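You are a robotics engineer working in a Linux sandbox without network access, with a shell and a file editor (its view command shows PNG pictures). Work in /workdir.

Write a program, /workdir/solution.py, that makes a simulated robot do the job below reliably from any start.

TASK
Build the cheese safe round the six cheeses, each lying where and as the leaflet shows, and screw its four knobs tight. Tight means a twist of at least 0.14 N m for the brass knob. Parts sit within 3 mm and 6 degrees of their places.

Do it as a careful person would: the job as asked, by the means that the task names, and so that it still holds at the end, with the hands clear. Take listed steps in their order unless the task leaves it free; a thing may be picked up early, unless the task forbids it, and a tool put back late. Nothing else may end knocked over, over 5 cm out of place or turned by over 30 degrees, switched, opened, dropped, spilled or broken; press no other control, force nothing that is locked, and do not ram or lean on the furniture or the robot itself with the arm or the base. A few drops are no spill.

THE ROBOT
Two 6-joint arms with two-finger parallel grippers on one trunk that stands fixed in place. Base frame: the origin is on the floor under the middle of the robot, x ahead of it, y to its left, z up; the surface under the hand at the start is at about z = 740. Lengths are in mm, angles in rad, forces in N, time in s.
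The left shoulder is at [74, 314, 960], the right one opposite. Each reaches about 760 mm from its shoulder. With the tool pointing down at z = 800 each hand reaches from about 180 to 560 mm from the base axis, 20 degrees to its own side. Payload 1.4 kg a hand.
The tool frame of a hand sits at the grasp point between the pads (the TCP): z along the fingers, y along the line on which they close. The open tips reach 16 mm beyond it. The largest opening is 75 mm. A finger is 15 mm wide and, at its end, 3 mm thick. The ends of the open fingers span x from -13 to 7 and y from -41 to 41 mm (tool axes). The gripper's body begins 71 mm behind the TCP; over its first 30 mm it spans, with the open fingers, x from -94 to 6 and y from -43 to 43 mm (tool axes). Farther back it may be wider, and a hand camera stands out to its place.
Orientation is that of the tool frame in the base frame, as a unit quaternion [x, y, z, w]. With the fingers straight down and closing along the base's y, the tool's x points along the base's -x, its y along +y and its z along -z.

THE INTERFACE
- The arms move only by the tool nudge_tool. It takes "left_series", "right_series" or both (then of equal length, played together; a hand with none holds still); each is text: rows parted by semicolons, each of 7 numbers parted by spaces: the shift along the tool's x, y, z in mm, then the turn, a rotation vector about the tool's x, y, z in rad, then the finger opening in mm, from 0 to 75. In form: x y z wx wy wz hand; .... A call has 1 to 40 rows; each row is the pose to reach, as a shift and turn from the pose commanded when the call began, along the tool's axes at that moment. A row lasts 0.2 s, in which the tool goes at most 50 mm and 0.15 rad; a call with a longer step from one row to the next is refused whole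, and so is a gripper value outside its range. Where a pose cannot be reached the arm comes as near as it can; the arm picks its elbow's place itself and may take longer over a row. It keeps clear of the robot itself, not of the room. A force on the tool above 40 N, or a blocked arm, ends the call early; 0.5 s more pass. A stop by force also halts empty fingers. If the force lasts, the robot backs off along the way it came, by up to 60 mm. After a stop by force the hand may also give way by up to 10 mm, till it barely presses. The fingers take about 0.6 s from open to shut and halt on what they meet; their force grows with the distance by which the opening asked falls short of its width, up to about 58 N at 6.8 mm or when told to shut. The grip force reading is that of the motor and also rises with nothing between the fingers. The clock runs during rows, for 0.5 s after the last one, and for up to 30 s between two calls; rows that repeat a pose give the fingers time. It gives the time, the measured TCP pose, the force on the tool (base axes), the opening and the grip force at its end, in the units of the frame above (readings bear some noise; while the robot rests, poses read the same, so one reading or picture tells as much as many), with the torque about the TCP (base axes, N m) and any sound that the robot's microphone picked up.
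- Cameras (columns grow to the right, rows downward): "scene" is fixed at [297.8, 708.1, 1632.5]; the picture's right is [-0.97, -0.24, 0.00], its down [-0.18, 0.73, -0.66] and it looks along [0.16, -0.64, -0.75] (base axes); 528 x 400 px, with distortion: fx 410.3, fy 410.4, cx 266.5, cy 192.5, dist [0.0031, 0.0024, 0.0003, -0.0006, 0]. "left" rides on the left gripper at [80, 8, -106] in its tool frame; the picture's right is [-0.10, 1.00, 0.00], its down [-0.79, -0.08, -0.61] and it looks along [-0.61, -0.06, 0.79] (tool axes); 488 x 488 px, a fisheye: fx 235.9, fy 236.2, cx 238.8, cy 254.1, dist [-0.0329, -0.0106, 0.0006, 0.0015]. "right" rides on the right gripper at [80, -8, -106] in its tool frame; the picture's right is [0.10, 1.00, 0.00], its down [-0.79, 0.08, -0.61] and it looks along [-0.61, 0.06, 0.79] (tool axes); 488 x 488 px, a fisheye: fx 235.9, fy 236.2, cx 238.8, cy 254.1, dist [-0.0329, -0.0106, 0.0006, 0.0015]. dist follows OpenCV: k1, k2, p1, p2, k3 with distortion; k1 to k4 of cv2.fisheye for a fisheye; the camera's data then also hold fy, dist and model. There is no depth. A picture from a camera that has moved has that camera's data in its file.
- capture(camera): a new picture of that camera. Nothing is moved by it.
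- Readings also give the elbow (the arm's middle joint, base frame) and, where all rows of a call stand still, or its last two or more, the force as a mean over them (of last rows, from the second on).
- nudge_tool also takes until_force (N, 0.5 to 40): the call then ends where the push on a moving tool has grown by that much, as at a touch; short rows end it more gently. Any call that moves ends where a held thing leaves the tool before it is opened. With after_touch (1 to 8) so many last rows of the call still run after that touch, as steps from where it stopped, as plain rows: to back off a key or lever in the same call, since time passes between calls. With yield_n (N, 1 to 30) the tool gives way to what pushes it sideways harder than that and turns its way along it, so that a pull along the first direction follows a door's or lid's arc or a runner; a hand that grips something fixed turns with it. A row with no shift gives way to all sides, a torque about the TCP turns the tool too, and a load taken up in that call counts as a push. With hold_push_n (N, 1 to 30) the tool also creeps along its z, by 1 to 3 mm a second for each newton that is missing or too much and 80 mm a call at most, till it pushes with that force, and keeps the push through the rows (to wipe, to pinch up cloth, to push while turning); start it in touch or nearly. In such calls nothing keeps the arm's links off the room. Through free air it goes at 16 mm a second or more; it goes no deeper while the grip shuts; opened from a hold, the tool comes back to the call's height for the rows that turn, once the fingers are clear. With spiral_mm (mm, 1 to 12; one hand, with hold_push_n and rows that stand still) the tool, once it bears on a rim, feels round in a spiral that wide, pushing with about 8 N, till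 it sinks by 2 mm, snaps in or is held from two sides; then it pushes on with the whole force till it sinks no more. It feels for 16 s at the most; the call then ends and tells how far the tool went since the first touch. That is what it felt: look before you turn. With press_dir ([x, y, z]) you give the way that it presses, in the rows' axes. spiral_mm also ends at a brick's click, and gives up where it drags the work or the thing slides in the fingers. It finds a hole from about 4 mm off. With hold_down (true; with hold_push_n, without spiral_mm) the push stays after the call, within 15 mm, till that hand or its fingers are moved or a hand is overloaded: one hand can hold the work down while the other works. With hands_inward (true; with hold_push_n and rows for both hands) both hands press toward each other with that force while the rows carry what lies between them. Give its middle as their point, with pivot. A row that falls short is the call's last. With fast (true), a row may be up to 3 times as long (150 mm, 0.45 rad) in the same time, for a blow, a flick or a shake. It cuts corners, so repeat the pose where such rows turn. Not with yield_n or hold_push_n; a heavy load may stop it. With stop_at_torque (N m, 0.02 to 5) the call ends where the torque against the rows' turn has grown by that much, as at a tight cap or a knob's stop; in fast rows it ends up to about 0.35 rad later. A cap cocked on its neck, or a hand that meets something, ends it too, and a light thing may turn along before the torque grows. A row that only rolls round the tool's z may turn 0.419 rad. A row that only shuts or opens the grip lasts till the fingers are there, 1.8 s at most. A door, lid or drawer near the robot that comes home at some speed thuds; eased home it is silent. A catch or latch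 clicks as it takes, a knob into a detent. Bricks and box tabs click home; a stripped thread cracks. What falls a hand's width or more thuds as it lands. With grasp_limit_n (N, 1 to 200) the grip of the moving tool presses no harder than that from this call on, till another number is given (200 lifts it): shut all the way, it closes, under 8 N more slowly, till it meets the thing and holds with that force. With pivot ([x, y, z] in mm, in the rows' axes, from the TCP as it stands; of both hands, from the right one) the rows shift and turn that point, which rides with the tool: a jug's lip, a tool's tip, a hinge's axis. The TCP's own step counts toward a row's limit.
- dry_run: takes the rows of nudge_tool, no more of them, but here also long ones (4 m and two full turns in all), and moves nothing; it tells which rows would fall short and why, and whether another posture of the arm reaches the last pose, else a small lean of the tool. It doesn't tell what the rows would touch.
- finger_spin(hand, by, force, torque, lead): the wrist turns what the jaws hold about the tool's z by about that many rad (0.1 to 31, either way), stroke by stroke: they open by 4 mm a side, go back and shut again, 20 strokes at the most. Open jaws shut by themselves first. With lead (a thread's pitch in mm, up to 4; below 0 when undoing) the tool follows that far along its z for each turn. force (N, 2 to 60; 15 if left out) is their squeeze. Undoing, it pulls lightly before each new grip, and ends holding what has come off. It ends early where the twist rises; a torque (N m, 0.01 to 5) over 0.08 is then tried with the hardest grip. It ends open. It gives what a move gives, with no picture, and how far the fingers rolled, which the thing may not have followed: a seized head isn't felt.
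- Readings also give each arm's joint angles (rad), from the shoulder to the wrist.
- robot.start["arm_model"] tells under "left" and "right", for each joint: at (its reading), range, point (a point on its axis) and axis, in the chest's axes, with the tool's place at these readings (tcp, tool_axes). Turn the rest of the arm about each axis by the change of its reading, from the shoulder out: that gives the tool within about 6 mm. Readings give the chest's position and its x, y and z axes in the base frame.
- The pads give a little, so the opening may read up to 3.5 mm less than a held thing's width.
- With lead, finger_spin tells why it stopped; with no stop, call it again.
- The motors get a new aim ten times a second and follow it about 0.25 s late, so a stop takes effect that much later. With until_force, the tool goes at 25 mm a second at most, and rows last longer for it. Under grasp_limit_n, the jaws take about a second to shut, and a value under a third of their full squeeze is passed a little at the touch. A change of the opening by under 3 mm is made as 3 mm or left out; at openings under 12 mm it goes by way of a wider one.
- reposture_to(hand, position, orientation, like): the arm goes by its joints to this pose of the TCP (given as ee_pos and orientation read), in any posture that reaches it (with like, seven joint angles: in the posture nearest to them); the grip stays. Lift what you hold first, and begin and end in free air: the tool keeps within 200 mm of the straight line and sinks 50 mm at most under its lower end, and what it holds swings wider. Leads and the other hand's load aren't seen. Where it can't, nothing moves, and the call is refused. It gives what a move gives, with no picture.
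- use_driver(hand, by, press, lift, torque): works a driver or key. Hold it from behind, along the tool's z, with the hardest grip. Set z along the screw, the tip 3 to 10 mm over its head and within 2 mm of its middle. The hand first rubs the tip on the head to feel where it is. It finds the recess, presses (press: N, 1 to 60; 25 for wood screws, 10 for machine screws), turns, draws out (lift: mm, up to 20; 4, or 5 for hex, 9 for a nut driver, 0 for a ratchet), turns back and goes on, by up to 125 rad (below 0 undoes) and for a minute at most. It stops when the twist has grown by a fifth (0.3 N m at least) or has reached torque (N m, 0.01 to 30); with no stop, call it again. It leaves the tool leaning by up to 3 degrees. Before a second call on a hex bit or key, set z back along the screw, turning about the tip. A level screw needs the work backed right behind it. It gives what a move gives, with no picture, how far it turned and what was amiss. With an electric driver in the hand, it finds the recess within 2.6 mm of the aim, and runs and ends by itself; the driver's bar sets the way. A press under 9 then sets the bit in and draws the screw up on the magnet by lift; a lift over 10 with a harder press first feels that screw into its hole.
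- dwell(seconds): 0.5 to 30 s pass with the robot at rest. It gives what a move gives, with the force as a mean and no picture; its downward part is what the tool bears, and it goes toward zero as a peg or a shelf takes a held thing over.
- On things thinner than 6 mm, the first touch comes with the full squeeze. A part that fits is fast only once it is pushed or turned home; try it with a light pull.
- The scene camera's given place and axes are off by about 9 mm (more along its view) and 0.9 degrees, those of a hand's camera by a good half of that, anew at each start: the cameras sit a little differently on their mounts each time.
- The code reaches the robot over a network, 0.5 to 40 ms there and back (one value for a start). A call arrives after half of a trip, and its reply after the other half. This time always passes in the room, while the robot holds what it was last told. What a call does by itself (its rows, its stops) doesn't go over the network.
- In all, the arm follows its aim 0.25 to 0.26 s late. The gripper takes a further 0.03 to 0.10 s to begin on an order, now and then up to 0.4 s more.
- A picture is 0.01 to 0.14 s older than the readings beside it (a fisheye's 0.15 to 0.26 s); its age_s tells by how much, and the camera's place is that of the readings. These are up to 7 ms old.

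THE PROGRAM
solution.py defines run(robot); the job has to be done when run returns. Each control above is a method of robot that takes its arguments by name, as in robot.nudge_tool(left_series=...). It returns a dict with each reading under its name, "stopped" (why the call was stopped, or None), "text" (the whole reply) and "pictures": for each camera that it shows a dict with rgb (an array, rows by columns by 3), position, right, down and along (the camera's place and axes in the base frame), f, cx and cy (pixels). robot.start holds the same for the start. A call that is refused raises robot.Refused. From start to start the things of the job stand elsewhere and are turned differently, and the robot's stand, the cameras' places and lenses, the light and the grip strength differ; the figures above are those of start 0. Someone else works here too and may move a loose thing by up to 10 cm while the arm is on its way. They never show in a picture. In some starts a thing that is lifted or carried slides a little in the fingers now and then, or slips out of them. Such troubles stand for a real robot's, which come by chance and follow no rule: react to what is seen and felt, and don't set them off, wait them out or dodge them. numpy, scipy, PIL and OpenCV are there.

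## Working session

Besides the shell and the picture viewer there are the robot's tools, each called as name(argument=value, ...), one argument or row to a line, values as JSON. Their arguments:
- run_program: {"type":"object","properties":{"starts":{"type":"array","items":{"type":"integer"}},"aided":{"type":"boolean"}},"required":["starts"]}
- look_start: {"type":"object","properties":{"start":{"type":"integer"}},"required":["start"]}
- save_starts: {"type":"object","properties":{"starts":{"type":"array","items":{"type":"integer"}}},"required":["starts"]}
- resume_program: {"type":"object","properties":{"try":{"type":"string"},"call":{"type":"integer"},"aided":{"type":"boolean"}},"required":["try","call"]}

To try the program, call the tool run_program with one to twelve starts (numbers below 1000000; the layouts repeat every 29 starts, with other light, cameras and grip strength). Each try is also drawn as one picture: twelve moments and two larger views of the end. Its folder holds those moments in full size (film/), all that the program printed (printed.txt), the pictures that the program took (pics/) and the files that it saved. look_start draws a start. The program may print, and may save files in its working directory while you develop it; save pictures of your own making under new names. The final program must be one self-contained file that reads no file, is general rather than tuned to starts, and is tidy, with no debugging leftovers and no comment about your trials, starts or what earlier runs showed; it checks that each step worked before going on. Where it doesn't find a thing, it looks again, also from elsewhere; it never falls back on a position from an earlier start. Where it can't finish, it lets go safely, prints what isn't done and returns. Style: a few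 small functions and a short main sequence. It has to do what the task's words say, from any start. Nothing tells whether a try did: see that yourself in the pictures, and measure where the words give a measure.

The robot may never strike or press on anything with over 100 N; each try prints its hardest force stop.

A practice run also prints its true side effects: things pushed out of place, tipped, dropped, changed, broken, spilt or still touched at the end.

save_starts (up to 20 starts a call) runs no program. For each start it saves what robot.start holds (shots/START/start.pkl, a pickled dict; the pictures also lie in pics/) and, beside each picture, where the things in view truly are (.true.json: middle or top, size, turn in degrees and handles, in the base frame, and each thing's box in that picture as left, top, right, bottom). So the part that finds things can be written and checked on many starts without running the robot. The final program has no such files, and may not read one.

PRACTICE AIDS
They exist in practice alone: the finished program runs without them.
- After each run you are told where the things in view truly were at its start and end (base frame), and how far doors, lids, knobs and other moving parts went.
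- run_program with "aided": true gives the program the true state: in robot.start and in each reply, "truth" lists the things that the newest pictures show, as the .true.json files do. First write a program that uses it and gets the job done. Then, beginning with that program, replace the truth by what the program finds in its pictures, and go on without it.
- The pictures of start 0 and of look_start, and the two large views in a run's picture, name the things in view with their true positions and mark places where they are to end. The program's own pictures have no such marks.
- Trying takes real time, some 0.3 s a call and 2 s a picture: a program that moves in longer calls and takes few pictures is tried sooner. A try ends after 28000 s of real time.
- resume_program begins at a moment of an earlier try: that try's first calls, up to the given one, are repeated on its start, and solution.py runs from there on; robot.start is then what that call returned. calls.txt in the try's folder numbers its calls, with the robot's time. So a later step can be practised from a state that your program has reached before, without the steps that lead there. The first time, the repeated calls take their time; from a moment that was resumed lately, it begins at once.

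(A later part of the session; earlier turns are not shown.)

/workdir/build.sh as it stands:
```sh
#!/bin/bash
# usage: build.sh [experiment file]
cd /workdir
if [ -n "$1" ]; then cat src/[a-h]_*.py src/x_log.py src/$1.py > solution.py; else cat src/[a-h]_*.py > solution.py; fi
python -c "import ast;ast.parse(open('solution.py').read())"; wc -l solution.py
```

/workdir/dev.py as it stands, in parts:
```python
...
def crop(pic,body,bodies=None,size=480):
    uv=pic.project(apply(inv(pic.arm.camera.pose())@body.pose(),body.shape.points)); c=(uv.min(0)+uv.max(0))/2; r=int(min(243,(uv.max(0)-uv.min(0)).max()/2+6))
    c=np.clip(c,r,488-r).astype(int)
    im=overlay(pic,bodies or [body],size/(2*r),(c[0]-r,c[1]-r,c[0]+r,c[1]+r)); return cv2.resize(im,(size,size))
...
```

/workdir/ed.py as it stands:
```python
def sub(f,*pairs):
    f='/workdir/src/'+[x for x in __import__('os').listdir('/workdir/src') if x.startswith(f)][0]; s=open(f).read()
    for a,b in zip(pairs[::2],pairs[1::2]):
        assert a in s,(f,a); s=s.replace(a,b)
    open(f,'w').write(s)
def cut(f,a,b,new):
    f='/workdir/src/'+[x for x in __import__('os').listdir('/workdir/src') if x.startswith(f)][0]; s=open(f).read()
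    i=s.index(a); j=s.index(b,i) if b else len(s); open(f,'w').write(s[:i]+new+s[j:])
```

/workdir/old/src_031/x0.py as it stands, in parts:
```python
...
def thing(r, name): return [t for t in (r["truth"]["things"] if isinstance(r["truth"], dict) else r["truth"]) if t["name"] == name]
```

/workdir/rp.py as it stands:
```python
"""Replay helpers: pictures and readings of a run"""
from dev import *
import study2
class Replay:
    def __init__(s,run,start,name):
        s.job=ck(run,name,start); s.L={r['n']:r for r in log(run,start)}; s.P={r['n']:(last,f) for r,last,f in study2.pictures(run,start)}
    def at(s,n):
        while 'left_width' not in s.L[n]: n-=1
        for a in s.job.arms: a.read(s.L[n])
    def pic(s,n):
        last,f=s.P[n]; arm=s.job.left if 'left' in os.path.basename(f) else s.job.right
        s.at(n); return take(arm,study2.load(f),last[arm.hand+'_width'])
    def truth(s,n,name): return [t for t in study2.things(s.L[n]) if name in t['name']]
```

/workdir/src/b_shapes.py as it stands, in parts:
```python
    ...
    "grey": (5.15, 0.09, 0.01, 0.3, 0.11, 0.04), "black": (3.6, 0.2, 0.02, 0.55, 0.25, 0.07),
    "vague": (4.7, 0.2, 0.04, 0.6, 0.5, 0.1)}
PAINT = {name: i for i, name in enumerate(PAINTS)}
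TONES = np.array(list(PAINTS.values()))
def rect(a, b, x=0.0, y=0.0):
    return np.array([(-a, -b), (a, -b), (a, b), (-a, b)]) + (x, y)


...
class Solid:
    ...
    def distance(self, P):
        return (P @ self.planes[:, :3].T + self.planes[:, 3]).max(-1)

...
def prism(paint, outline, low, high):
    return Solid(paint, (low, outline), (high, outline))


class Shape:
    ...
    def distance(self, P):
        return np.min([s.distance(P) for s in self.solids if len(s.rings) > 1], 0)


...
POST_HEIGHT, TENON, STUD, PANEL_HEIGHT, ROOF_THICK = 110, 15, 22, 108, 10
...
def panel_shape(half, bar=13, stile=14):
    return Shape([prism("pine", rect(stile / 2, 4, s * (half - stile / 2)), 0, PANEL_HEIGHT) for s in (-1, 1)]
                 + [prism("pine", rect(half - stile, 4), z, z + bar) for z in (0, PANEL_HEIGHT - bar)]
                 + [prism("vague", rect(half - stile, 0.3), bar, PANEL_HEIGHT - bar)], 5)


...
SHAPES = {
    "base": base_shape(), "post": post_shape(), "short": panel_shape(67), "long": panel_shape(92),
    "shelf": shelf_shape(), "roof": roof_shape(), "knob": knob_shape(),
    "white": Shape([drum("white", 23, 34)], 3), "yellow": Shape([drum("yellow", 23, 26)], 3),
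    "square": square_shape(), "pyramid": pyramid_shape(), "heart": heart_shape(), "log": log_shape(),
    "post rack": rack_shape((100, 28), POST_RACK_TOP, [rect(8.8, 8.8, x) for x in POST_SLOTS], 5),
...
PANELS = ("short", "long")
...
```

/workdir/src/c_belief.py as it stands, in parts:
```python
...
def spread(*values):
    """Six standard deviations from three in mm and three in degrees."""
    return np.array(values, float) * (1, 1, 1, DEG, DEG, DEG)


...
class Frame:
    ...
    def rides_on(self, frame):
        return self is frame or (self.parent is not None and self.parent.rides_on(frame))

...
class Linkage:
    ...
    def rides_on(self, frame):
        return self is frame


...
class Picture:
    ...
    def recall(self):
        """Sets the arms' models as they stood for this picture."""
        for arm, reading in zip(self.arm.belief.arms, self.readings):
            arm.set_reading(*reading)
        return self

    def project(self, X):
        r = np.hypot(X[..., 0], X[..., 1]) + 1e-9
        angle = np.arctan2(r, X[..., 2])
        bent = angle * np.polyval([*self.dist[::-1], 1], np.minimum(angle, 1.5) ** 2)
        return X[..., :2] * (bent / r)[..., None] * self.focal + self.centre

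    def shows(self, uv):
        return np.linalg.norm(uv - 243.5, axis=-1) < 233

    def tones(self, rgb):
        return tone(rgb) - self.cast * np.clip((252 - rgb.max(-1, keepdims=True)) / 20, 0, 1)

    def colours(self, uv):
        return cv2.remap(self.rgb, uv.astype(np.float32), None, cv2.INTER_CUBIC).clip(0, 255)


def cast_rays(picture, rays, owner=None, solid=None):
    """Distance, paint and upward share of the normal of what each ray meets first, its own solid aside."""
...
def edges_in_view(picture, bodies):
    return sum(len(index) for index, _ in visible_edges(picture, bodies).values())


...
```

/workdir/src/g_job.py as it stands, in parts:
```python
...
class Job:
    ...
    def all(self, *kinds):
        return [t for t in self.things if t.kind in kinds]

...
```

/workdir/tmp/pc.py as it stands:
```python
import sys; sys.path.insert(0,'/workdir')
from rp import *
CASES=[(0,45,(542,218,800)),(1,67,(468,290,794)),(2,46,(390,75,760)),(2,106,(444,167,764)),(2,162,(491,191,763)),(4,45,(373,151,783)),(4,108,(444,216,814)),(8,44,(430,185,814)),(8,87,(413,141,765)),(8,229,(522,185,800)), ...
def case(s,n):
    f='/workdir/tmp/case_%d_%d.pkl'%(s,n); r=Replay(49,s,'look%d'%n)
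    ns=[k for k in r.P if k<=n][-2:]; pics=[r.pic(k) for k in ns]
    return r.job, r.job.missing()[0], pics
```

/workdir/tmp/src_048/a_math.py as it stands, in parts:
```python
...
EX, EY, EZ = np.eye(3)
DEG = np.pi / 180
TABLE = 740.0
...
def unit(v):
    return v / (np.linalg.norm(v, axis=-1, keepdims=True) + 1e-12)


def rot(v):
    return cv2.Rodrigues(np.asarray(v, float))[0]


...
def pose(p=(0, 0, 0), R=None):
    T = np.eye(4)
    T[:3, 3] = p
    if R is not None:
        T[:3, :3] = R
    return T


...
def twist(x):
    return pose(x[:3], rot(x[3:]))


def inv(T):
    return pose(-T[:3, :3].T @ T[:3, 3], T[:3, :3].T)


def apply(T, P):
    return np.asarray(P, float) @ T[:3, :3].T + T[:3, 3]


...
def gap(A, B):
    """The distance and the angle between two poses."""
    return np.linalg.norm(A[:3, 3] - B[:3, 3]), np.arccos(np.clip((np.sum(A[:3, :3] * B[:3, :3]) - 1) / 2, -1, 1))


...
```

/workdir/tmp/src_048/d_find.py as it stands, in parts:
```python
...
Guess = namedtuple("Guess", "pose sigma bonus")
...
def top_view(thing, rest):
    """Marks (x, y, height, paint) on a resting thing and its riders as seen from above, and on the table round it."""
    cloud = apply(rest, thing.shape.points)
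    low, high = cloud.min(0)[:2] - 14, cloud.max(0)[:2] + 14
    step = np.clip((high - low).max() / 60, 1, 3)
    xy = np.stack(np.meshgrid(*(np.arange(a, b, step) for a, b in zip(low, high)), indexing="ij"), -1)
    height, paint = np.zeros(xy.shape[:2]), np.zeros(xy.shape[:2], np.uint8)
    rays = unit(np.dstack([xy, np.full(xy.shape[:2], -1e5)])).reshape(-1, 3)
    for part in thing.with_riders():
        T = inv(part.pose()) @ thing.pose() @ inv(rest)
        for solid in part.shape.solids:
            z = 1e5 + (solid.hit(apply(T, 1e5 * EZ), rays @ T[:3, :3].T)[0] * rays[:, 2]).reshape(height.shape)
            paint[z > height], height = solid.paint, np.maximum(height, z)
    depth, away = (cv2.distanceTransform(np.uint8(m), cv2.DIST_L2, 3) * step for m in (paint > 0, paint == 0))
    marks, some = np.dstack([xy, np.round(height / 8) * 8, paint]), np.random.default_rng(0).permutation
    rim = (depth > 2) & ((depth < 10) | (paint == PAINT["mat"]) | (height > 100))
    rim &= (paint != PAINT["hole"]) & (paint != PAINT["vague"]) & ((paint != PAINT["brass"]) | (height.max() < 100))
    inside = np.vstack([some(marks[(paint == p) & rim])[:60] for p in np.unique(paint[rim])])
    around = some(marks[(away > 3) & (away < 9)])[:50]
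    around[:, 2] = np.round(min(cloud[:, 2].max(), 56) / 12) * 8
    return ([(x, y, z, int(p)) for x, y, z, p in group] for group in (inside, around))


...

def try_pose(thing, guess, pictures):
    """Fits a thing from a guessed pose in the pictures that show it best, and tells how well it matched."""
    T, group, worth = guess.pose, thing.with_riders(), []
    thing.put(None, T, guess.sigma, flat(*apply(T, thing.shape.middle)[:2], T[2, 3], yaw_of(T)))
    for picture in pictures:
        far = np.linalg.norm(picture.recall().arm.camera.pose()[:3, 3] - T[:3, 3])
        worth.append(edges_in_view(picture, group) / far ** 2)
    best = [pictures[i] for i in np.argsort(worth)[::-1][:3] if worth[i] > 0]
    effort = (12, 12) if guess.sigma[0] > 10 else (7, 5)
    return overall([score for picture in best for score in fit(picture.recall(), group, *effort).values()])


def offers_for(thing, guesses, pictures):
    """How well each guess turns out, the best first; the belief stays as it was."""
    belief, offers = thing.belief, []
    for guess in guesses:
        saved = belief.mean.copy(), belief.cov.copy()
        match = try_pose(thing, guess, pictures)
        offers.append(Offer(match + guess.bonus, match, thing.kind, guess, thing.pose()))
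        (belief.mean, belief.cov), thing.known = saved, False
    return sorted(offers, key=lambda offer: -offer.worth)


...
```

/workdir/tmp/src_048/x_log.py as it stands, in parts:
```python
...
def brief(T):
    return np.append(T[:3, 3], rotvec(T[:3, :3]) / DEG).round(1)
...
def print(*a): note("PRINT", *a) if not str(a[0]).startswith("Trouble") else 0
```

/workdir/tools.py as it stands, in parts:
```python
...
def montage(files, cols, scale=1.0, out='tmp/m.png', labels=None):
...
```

View /workdir/tmp/m.png

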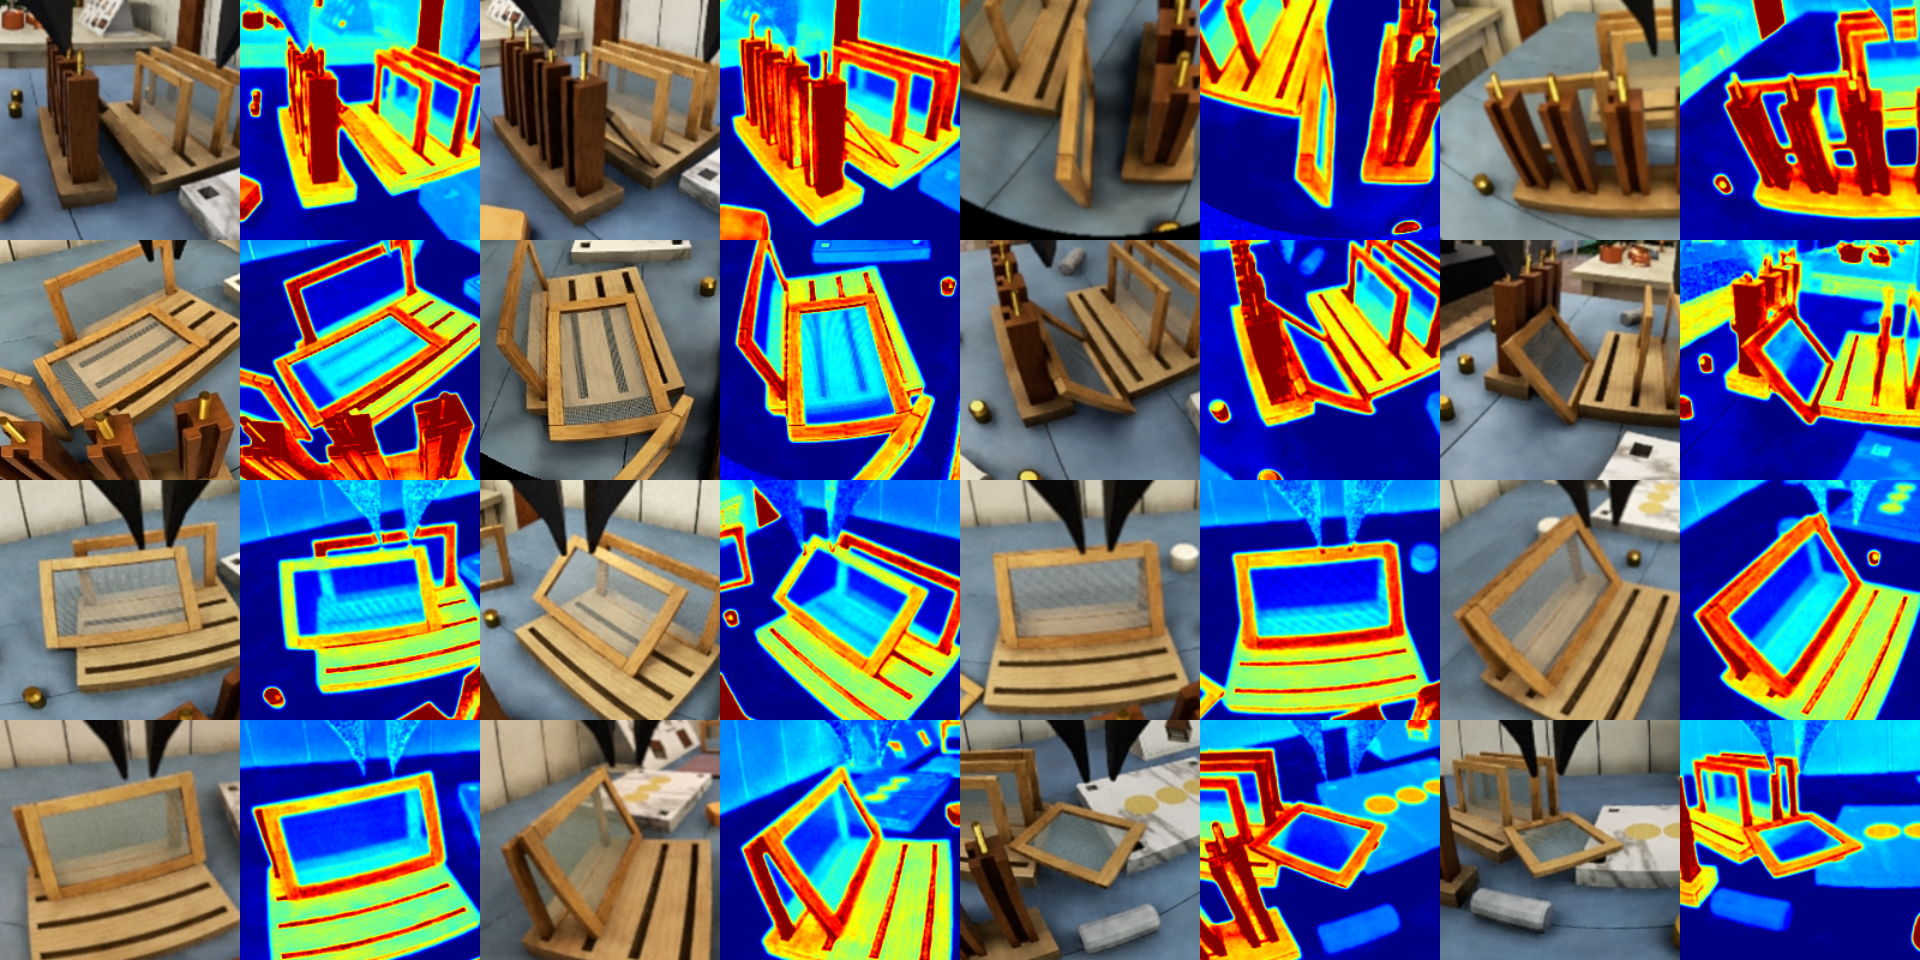

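```bash
cd /workdir && export OMP_NUM_THREADS=1; cat ed.py | head -30; sed -n '/^def apply/,/^def placed/p;/^def placed/,/^def [a-z]/p' src/a_math.py | head -20; cat > tmp/e1.py <<'E'
import sys; sys.path.insert(0,'/workdir')
from ed import *
sub('d','''def try_pose(thing, guess, pictures):''','''def panel_signs(picture, P):
    """How much a picture speaks for a wooden frame, and for gauze, at some points; what known things explain counts less."""
    C = picture.recall().arm.camera.pose()
    uv = picture.project(apply(inv(C), P))
    warm = np.clip(picture.tones(picture.colours(uv.reshape(len(P), -1, 2)))[..., 1] / 0.3 - 1, 0, 1).ravel()
    depth, paint, _ = cast_rays(picture, unit(P - C[:3, 3]).reshape(-1, 3))
    seen = (depth + 6 > np.linalg.norm(P - C[:3, 3], axis=3).ravel()) & picture.shows(uv).ravel()
    known = TONES[paint, 1] > 0.15
    return np.reshape(seen * [warm * (2.3 - known) - 1, (1 - warm) * (0.7 + 0.5 * known) - 0.5], (2, *P.shape[:3]))


def panel_guesses(panel, pictures, spot, step=5, rim=21):
    """Guesses at how a panel stands, leans or lies round a spot."""
    P = np.moveaxis(np.mgrid[0:225:step, -270:270:step, -270:270:step], 0, 3)[..., ::-1] + (*spot[:2], TABLE + 4)
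    signs, options = np.float32(sum(panel_signs(picture, P) for picture in pictures)), []
    rings = [rect(panel.shape.high[0] - inset, PANEL_HEIGHT / 2 - inset) for inset in (7, 24)]
    marks = np.array([np.vstack(np.linspace(ring, np.roll(ring, 1, 0), 5, False)) @ (EX, EZ) for ring in rings])
    for yaw, tilt, roll in itertools.product(range(0, 360, 6), range(0, 91, 10), (0, 12, -12, 45, -45, 90)):
        R = rot(yaw * DEG * EZ) @ rot(tilt * DEG * EX) @ rot(roll * DEG * EY)
        offsets = np.round(marks @ R.T / step).astype(int)
        middle = np.array([rim, rim, -offsets[..., 2].min()])
        score = sum(layer[k:k + 6, j:j - 2 * rim, i:i - 2 * rim] for layer, ring in zip(signs, offsets + middle)
                    for i, j, k in ring) / marks.shape[1] / len(pictures) - 0.03 * bool(roll)
        centre = P[tuple(np.unravel_index(score.argmax(), score.shape) + middle[::-1])]
        options.append(Guess(pose(centre, R) @ pose(-panel.shape.middle), spread(4, 4, 4, 5, 5, 4), 0.1 * score.max()))
    guesses = []
    for option in sorted(options, key=lambda guess: -guess.bonus):
        if len(guesses) < 25 and all(np.hypot(*np.multiply(gap(g.pose, option.pose), (1, 60))) > 14 for g in guesses):
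            guesses.append(option)
    return guesses


def try_pose(thing, guess, pictures):''',
'''def offers_for(thing, guesses, pictures):''','''def buried(thing):
    """The share of a thing that would lie inside others."""
    P = apply(thing.pose(), thing.shape.points - 3 * (thing.shape.left + thing.shape.right))[::4]
    others = [t for t in thing.belief.things if t.known and not t.rides_on(thing)]
    return np.mean(np.any([t.shape.distance(apply(inv(t.pose()), P)) < 0 for t in others] + [P[:, 2] < TABLE - 4], 0))


def offers_for(thing, guesses, pictures):''',
'''        match = try_pose(thing, guess, pictures)
''','''        match = try_pose(thing, guess, pictures) * (buried(thing) < 0.45)
''')
E
python3 tmp/e1.py; ./build.sh x2 | tail -1; cat > tmp/t4.py <<'E'
import sys,time; sys.path.insert(0,'/workdir/tmp')
from pc import *
sel=[int(a) for a in sys.argv[1:]] or range(len(CASES))
for i in sel:
    s,n,c=CASES[i]; job,t,pics=case(s,n); t0=time.time()
    G=panel_guesses(t,pics,t.trail[-1][:3,3]); t1=time.time()
    err=[np.linalg.norm(apply(g.pose,t.shape.middle)-c) for g in G]
    O=offers_for(t,G,pics); e=[np.linalg.norm(apply(o.pose,t.shape.middle)-c) for o in O]
    good=[o for o,x in zip(O,e) if x<7][:1]; bad=[o for o,x in zip(O,e) if x>12][:1]
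    print(i,s,n,t.kind,'rank',[k for k,x in enumerate(err) if x<10][:2],'top err %.0f'%e[0],'good',['%.2f+%.2f'%(o.match,o.guess.bonus) for o in good],'bad',['%.2f+%.2f'%(o.match,o.guess.bonus) for o in bad],'%.0f+%.0fs'%(t1-t0,time.time()-t1),flush=True)
E
timeout 560 python3 tmp/t4.py
```

```text
def sub(f,*pairs):
    f='/workdir/src/'+[x for x in __import__('os').listdir('/workdir/src') if x.startswith(f)][0]; s=open(f).read()
    for a,b in zip(pairs[::2],pairs[1::2]):
        assert a in s,(f,a); s=s.replace(a,b)
    open(f,'w').write(s)
def cut(f,a,b,new):
    f='/workdir/src/'+[x for x in __import__('os').listdir('/workdir/src') if x.startswith(f)][0]; s=open(f).read()
    i=s.index(a); j=s.index(b,i) if b else len(s); open(f,'w').write(s[:i]+new+s[j:])
def apply(T, P):
    return np.asarray(P, float) @ T[:3, :3].T + T[:3, 3]


def placed(cloud, poses):
def placed(cloud, poses):
    return cloud @ np.swapaxes(poses[..., :3, :3], -1, -2) + poses[..., None, :3, 3]


def shifted(T, by):
2684 solution.py
0 0 45 short rank [] top err 75 good [] bad ['0.74+0.05'] 3+2s
1 1 67 short rank [4, 5] top err 3 good ['0.75+0.05'] bad ['0.56+0.04'] 3+2s
2 2 46 short rank [0, 1] top err 2 good ['0.75+0.14'] bad ['0.79+0.07'] 3+2s
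3 2 106 short rank [0, 1] top err 2 good ['0.74+0.11'] bad ['0.49+0.08'] 3+2s
4 2 162 long rank [0, 1] top err 1 good ['0.69+0.11'] bad ['0.49+0.08'] 3+2s
5 4 45 short rank [0, 2] top err 2 good ['0.82+0.11'] bad ['0.79+0.06'] 3+2s
6 4 108 short rank [0, 1] top err 1 good ['0.80+0.10'] bad ['0.75+0.09'] 3+2s
7 8 44 short rank [0, 1] top err 2 good ['0.79+0.10'] bad ['0.62+0.05'] 3+2s
8 8 87 short rank [0, 1] top err 3 good ['0.77+0.11'] bad ['0.68+0.07'] 3+2s
9 8 229 long rank [0, 1] top err 2 good ['0.78+0.12'] bad ['0.64+0.08'] 3+2s
10 8 252 long rank [0, 1] top err 4 good ['0.74+0.09'] bad ['0.65+0.08'] 3+2s
11 11 46 short rank [0, 1] top err 2 good ['0.64+0.08'] bad ['0.44+0.06'] 3+2s
12 11 189 long rank [0, 1] top err 3 good ['0.68+0.11'] bad ['0.56+0.08'] 3+2s
13 17 43 short rank [0, 1] top err 3 good ['0.69+0.08'] bad ['0.41+0.05'] 3+2s
14 17 88 short rank [0, 1] top err 9 good ['0.57+0.08'] bad ['0.46+0.09'] 3+2s
15 23 46 short rank [4] top err 135 good ['0.61+0.05'] bad ['0.71+0.05'] 3+2s
16 23 134 short rank [0, 1] top err 3 good ['0.80+0.09'] bad ['0.76+0.06'] 3+2s
17 23 179 long rank [0, 1] top err 3 good ['0.71+0.09'] bad ['0.58+0.05'] 3+3s
18 25 45 short rank [0, 1] top err 3 good ['0.74+0.11'] bad ['0.49+0.07'] 4+2s
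19 25 106 short rank [0, 1] top err 1 good ['0.76+0.12'] bad ['0.68+0.06'] 3+2s
20 25 188 long rank [0, 1] top err 4 good ['0.73+0.09'] bad ['0.57+0.05'] 3+2s
21 25 214 long rank [0, 2] top err 1 good ['0.70+0.11'] bad ['0.61+0.07'] 3+2s
22 26 44 short rank [0, 1] top err 1 good ['0.70+0.10'] bad ['0.63+0.07'] 3+3s
23 26 94 short rank [0, 1] top err 2 good ['0.83+0.10'] bad ['0.64+0.07'] 3+2s
24 27 44 short rank [0, 1] top err 4 good ['0.65+0.09'] bad ['0.46+0.06'] 4+3s
25 28 46 short rank [0, 1] top err 1 good ['0.80+0.11'] bad ['0.62+0.08'] 3+3s
```

```bash
cd /workdir && export OMP_NUM_THREADS=1; cat > tmp/t5.py <<'E'
import sys,time; sys.path.insert(0,'/workdir/tmp')
from pc import *
ims=[]
for i in (0,2,5,15,16,14):
    s,n,c=CASES[i]; job,t,pics=case(s,n)
    G=panel_guesses(t,pics,t.trail[-1][:3,3])
    O=offers_for(t,G,pics); e=[np.linalg.norm(apply(o.pose,t.shape.middle)-c) for o in O]
    o=[o for o,x in zip(O,e) if x>8][0]; try_pose(t,o.guess,pics)
    print(i,o.match,buried(t),[edges_in_view(p.recall(),[t]) for p in pics],brief(inv(job.rack.pose())@t.pose()))
    ims+=[crop(p.recall(),t,size=300) for p in pics]
montage(ims,6)
E
python3 tmp/t5.py
```

```text
0 0.7389905287857472 0.10833333333333334 [62, 79] [  36.2   -7.8   19.4   -5.     5.5 -171.3]
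2 0.7918089343929501 0.4 [50, 41] [ 1.6 -9.8  5.   3.  -0.5 -0.8]
5 0.7877824285231645 0.375 [65, 86] [  28.7   53.8    9.4   -0.1    0.1 -179.5]
15 0.7067331834550105 0.30833333333333335 [59, 51] [ -2.4 -10.9   9.4   7.3   3.2   8.1]
16 0.7580984524431724 0.125 [114, 141] [ 10.1 -32.   13.1  -0.8   1.4 179.9]
14 0.5568965171412846 0.05 [128, 133] [   4.2  -23.2   22.3   -1.1  -35.5 -174.9]
```

View /workdir/tmp/m.png

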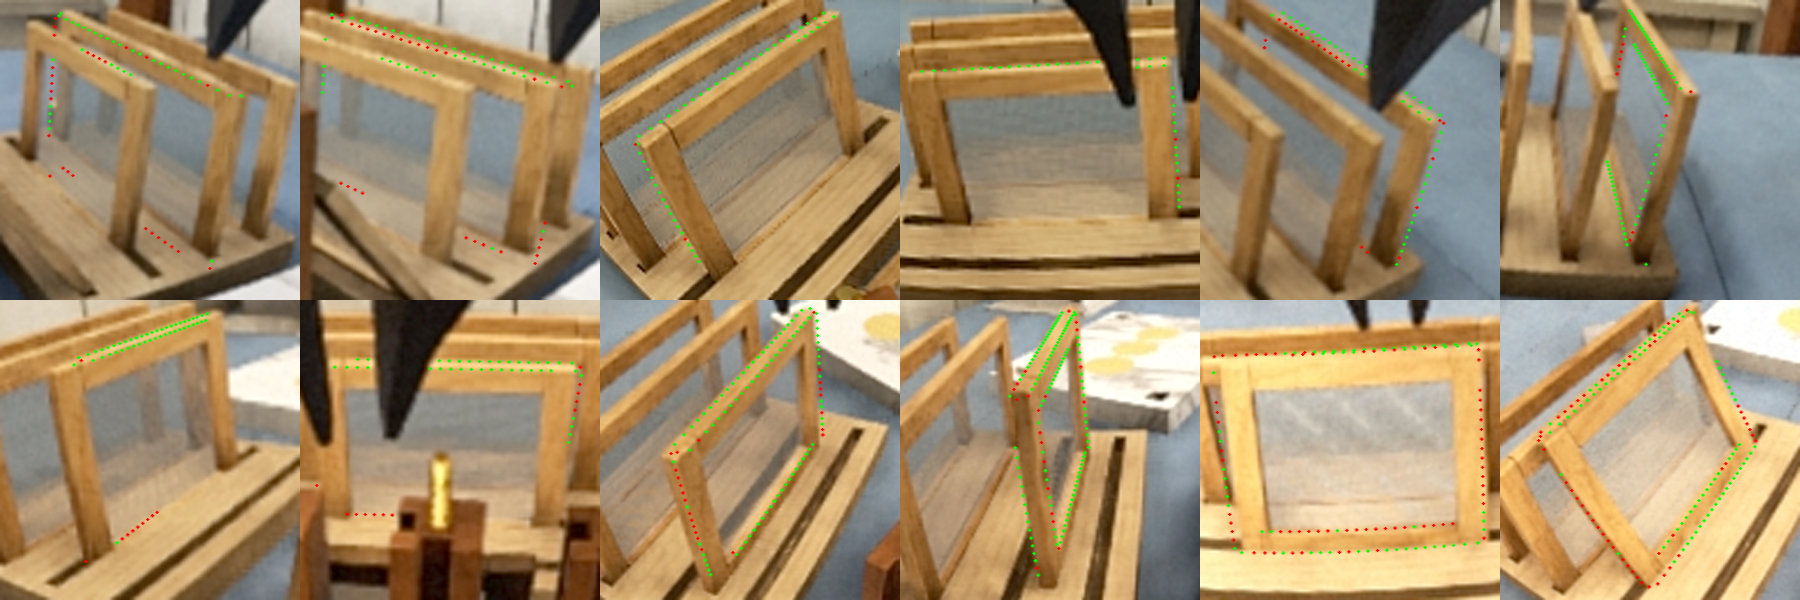

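```bash
cd /workdir && export OMP_NUM_THREADS=1; cat > tmp/e1.py <<'E'
import sys; sys.path.insert(0,'/workdir')
from ed import *
cut('d','def panel_signs','def try_pose','''def panel_signs(picture, P):
    """How much a picture speaks for a wooden frame, and for gauze, at some points, beyond what known things explain."""
    C = picture.recall().arm.camera.pose()
    uv, sight = picture.project(apply(inv(C), P)).reshape(len(P), -1, 2), P.reshape(-1, 3) - C[:3, 3]
    warm = np.clip(picture.tones(picture.colours(uv))[..., 1].ravel() / 0.3 - 1, 0, 1)
    depth, paint, _ = cast_rays(picture, unit(sight))
    seen = (depth + 6 > np.linalg.norm(sight, axis=1)) & picture.shows(uv).ravel()
    frame = warm * (2.1 - (TONES[paint, 1] > 0.15)) - 1
    gauze = (1 - warm) * (0.55 + 0.7 * (TONES[paint, 1] > 0.3)) - 0.5
    return np.reshape(seen * [frame, gauze], (2, *P.shape[:3]))


def panel_guesses(panel, pictures, spot, step=5, rim=21):
    """Guesses at how a panel stands, leans or lies round a spot."""
    P = np.moveaxis(np.mgrid[0:230:step, -270:270:step, -270:270:step], 0, 3)[..., ::-1] + (*spot[:2], TABLE + 4)
    signs, options, guesses = np.float32(np.mean([panel_signs(picture, P) for picture in pictures], 0)), [], []
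    rings = [rect(panel.shape.high[0] - inset, PANEL_HEIGHT / 2 - inset) for inset in (7, 24)]
    marks = np.array([np.vstack(np.linspace(ring, np.roll(ring, 1, 0), 5, False)) @ (EX, EZ) for ring in rings])
    for yaw, tilt, roll in itertools.product(range(0, 360, 6), range(0, 91, 10), (0, 12, -12, 45, -45, 90)):
        R = rot(yaw * DEG * EZ) @ rot(tilt * DEG * EX) @ rot(roll * DEG * EY)
        offsets = np.round(marks @ R.T / step).astype(int)[..., ::-1]
        half = np.array([offsets[..., 0].max(), rim, rim])
        score = sum(layer[tuple(map(slice, half + offset, offset - half - 1))]
                    for layer, ring in zip(signs, offsets) for offset in ring) / len(marks[0]) - 0.03 * bool(roll)
        T = pose(P[tuple(np.unravel_index(score.argmax(), score.shape) + half)], R) @ pose(-panel.shape.middle)
        options.append(Guess(T, spread(4, 4, 4, 5, 5, 4), 0.3 * score.max()))
    for option in sorted(options, key=lambda guess: -guess.bonus)[:200]:
        if option.bonus > 0.06 and all(np.hypot(*np.multiply(gap(g.pose, option.pose), (1, 60))) > 10 for g in guesses):
            guesses.append(option)
    return guesses[:30]


''')
E
python3 tmp/e1.py; ./build.sh x2 | tail -1; timeout 570 python3 tmp/t4.py 0 1 2 3 4 5 6 9 12 14 15 16 20 21 22 24
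```

```text
2684 solution.pyTraceback (most recent call last):
  File "/workdir/tmp/t4.py", line 10, in <module>
    print(i,s,n,t.kind,'rank',[k for k,x in enumerate(err) if x<10][:2],'top err %.0f'%e[0],'good',['%.2f+%.2f'%(o.match,o.guess.bonus) for o in good],'bad',['%.2f+%.2f'%(o.match,o.guess.bonus) for o in bad],'%.0f+%.0fs'%(t1-t0,time.time()-t1),flush=True)
                                                                                       ~^^^
IndexError: list index out of range
```

```bash
cd /workdir && export OMP_NUM_THREADS=1; sed -i "s/%e\[0\]/%(e+[-1])[0]/" tmp/t4.py; timeout 570 python3 tmp/t4.py 0 1 2 3 4 5 6 9 12 14 15 16 20 21 22 24
```

```text
0 0 45 short rank [] top err -1 good [] bad [] 8+0s
1 1 67 short rank [2, 3] top err 5 good ['0.72+0.15'] bad ['0.48+0.09'] 9+1s
2 2 46 short rank [0, 1] top err 2 good ['0.75+0.34'] bad ['0.53+0.14'] 8+3s
3 2 106 short rank [0, 1] top err 1 good ['0.75+0.29'] bad ['0.49+0.20'] 9+3s
4 2 162 long rank [0, 1] top err 1 good ['0.69+0.28'] bad ['0.49+0.20'] 8+3s
5 4 45 short rank [0, 2] top err 6 good ['0.79+0.27'] bad ['0.65+0.16'] 8+3s
6 4 108 short rank [0, 1] top err 1 good ['0.80+0.21'] bad ['0.75+0.20'] 9+3s
9 8 229 long rank [0, 1] top err 2 good ['0.78+0.23'] bad ['0.62+0.12'] 8+3s
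12 11 189 long rank [0, 1] top err 8 good ['0.67+0.20'] bad ['0.67+0.18'] 8+3s
14 17 88 short rank [0, 1] top err 4 good ['0.59+0.11'] bad ['0.46+0.10'] 8+3s
15 23 46 short rank [0, 8] top err 3 good ['0.65+0.09'] bad ['0.61+0.07'] 9+3s
16 23 134 short rank [0, 1] top err 3 good ['0.80+0.19'] bad ['0.76+0.13'] 9+3s
20 25 188 long rank [0, 1] top err 4 good ['0.73+0.18'] bad ['0.53+0.10'] 8+3s
21 25 214 long rank [0, 1] top err 1 good ['0.71+0.23'] bad ['0.61+0.17'] 8+3s
22 26 44 short rank [0, 1] top err 3 good ['0.68+0.24'] bad ['0.64+0.13'] 9+3s
24 27 44 short rank [0, 1] top err 6 good ['0.64+0.12'] bad ['0.54+0.08'] 8+3s
```

```bash
cd /workdir && export OMP_NUM_THREADS=1; cat > tmp/t6.py <<'E'
import sys,time; sys.path.insert(0,'/workdir')
from rp import *
for s,n,c in [(27,50,(539,77,806)),(26,50,(500,245,811)),(25,52,(521,102,767)),(8,94,(413,141,765)),(2,112,(444,167,764)),(11,52,(445,338,767)),(23,186,(566,237,765)),(17,49,(467,226,814)),(25,194,(562,268,800))]:
    r=Replay(49,s,'look%d'%n); job=r.job; pics=[r.pic(k) for k in [k for k in r.P if k<=n][-3:]]
    for t in job.things: t.shape=SHAPES.get(t.kind,t.shape)
    t=min(job.all(*PANELS),key=lambda t:np.linalg.norm(t.middle()-c)); T=t.pose(); t.known=False
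    rng=np.random.default_rng(0)
    O=offers_for(t,[Guess(T@pose(54*EZ)@twist(rng.normal(size=6)*spread(3,3,3,3,3,3))@pose(-54*EZ),spread(4,4,4,5,5,4),0) for _ in range(12)],pics)
    print(s,n,*['%.2f %s'%(o.match,(apply(o.pose,t.shape.middle)-c).round(0)) for o in O[:7:3]])
E
python3 tmp/t6.py; cp src/b_shapes.py tmp/b_shapes_vague.py; python3 - <<'E'
import sys; sys.path.insert(0,'/workdir')
from ed import *
sub('b','''    "vague": (4.7,''','''    "gauze": (4.8, 0.05, 0.03, 0.45, 0.25, 0.06), "vague": (4.7,''','prism("vague", rect(half - stile, 0.3)','prism("gauze", rect(half - stile, 0.3)')
sub('d','''(paint != PAINT["hole"]) & (paint != PAINT["vague"]) &''','''(paint != PAINT["hole"]) & (paint != PAINT["gauze"]) &''')
E
./build.sh x2; python3 tmp/t6.py
```

```text
27 50 0.63 [-2.  0. -1.] 0.63 [-2.  1. -1.] 0.61 [-0. -0.  4.]
26 50 0.71 [-1.  2. -1.] 0.71 [-3.  1. -1.] 0.70 [-1.  1. -1.]
25 52 0.78 [ 0. -0.  0.] 0.78 [ 1. -0.  0.] 0.78 [ 0. -1.  0.]
8 94 0.76 [ 1. -2. -1.] 0.75 [ 1. -2. -1.] 0.75 [ 1. -3. -1.]
2 112 0.73 [ 0.  0. -2.] 0.73 [-0.  0. -2.] 0.73 [ 0.  0. -2.]
11 52 0.62 [-1.  0. -1.] 0.62 [-1. -0. -1.] 0.62 [-1.  0. -1.]
23 186 0.48 [ -7. -14.  -3.] 0.47 [ -7. -15.  -3.] 0.45 [ -5. -16.  -6.]
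17 49 0.74 [-1. -1. -1.] 0.74 [-1. -1. -1.] 0.65 [-3.  2.  1.]
25 194 0.75 [ 4. -0.  0.] 0.74 [ 3. -0.  0.] 0.74 [ 1.  1. -0.]
2684 solution.py
27 50 0.65 [-2. -0. -1.] 0.63 [0. 1. 3.] 0.62 [-2.  0.  0.]
26 50 0.68 [-1.  2. -1.] 0.68 [-1.  2. -1.] 0.68 [-1.  2. -1.]
25 52 0.76 [ 1. -2. -2.] 0.76 [ 1. -2. -2.] 0.75 [ 1. -2. -2.]
8 94 0.72 [ 1. -2. -2.] 0.72 [ 1. -2. -2.] 0.71 [ 1. -2. -2.]
2 112 0.67 [-0.  0. -2.] 0.66 [ 0. -0. -2.] 0.66 [ 0.  1. -3.]
11 52 0.65 [ 0.  1. -2.] 0.64 [ 0.  0. -2.] 0.64 [ 0.  1. -2.]
23 186 0.43 [-5. -9. -2.] 0.42 [ -7. -14.  -2.] 0.39 [ -9. -16.  -3.]
17 49 0.59 [-1. -1. -1.] 0.59 [-1. -1. -1.] 0.56 [-4.  0. -0.]
25 194 0.69 [ 4.  0. -0.] 0.68 [ 2. -0. -1.] 0.68 [ 4.  0. -0.]
```

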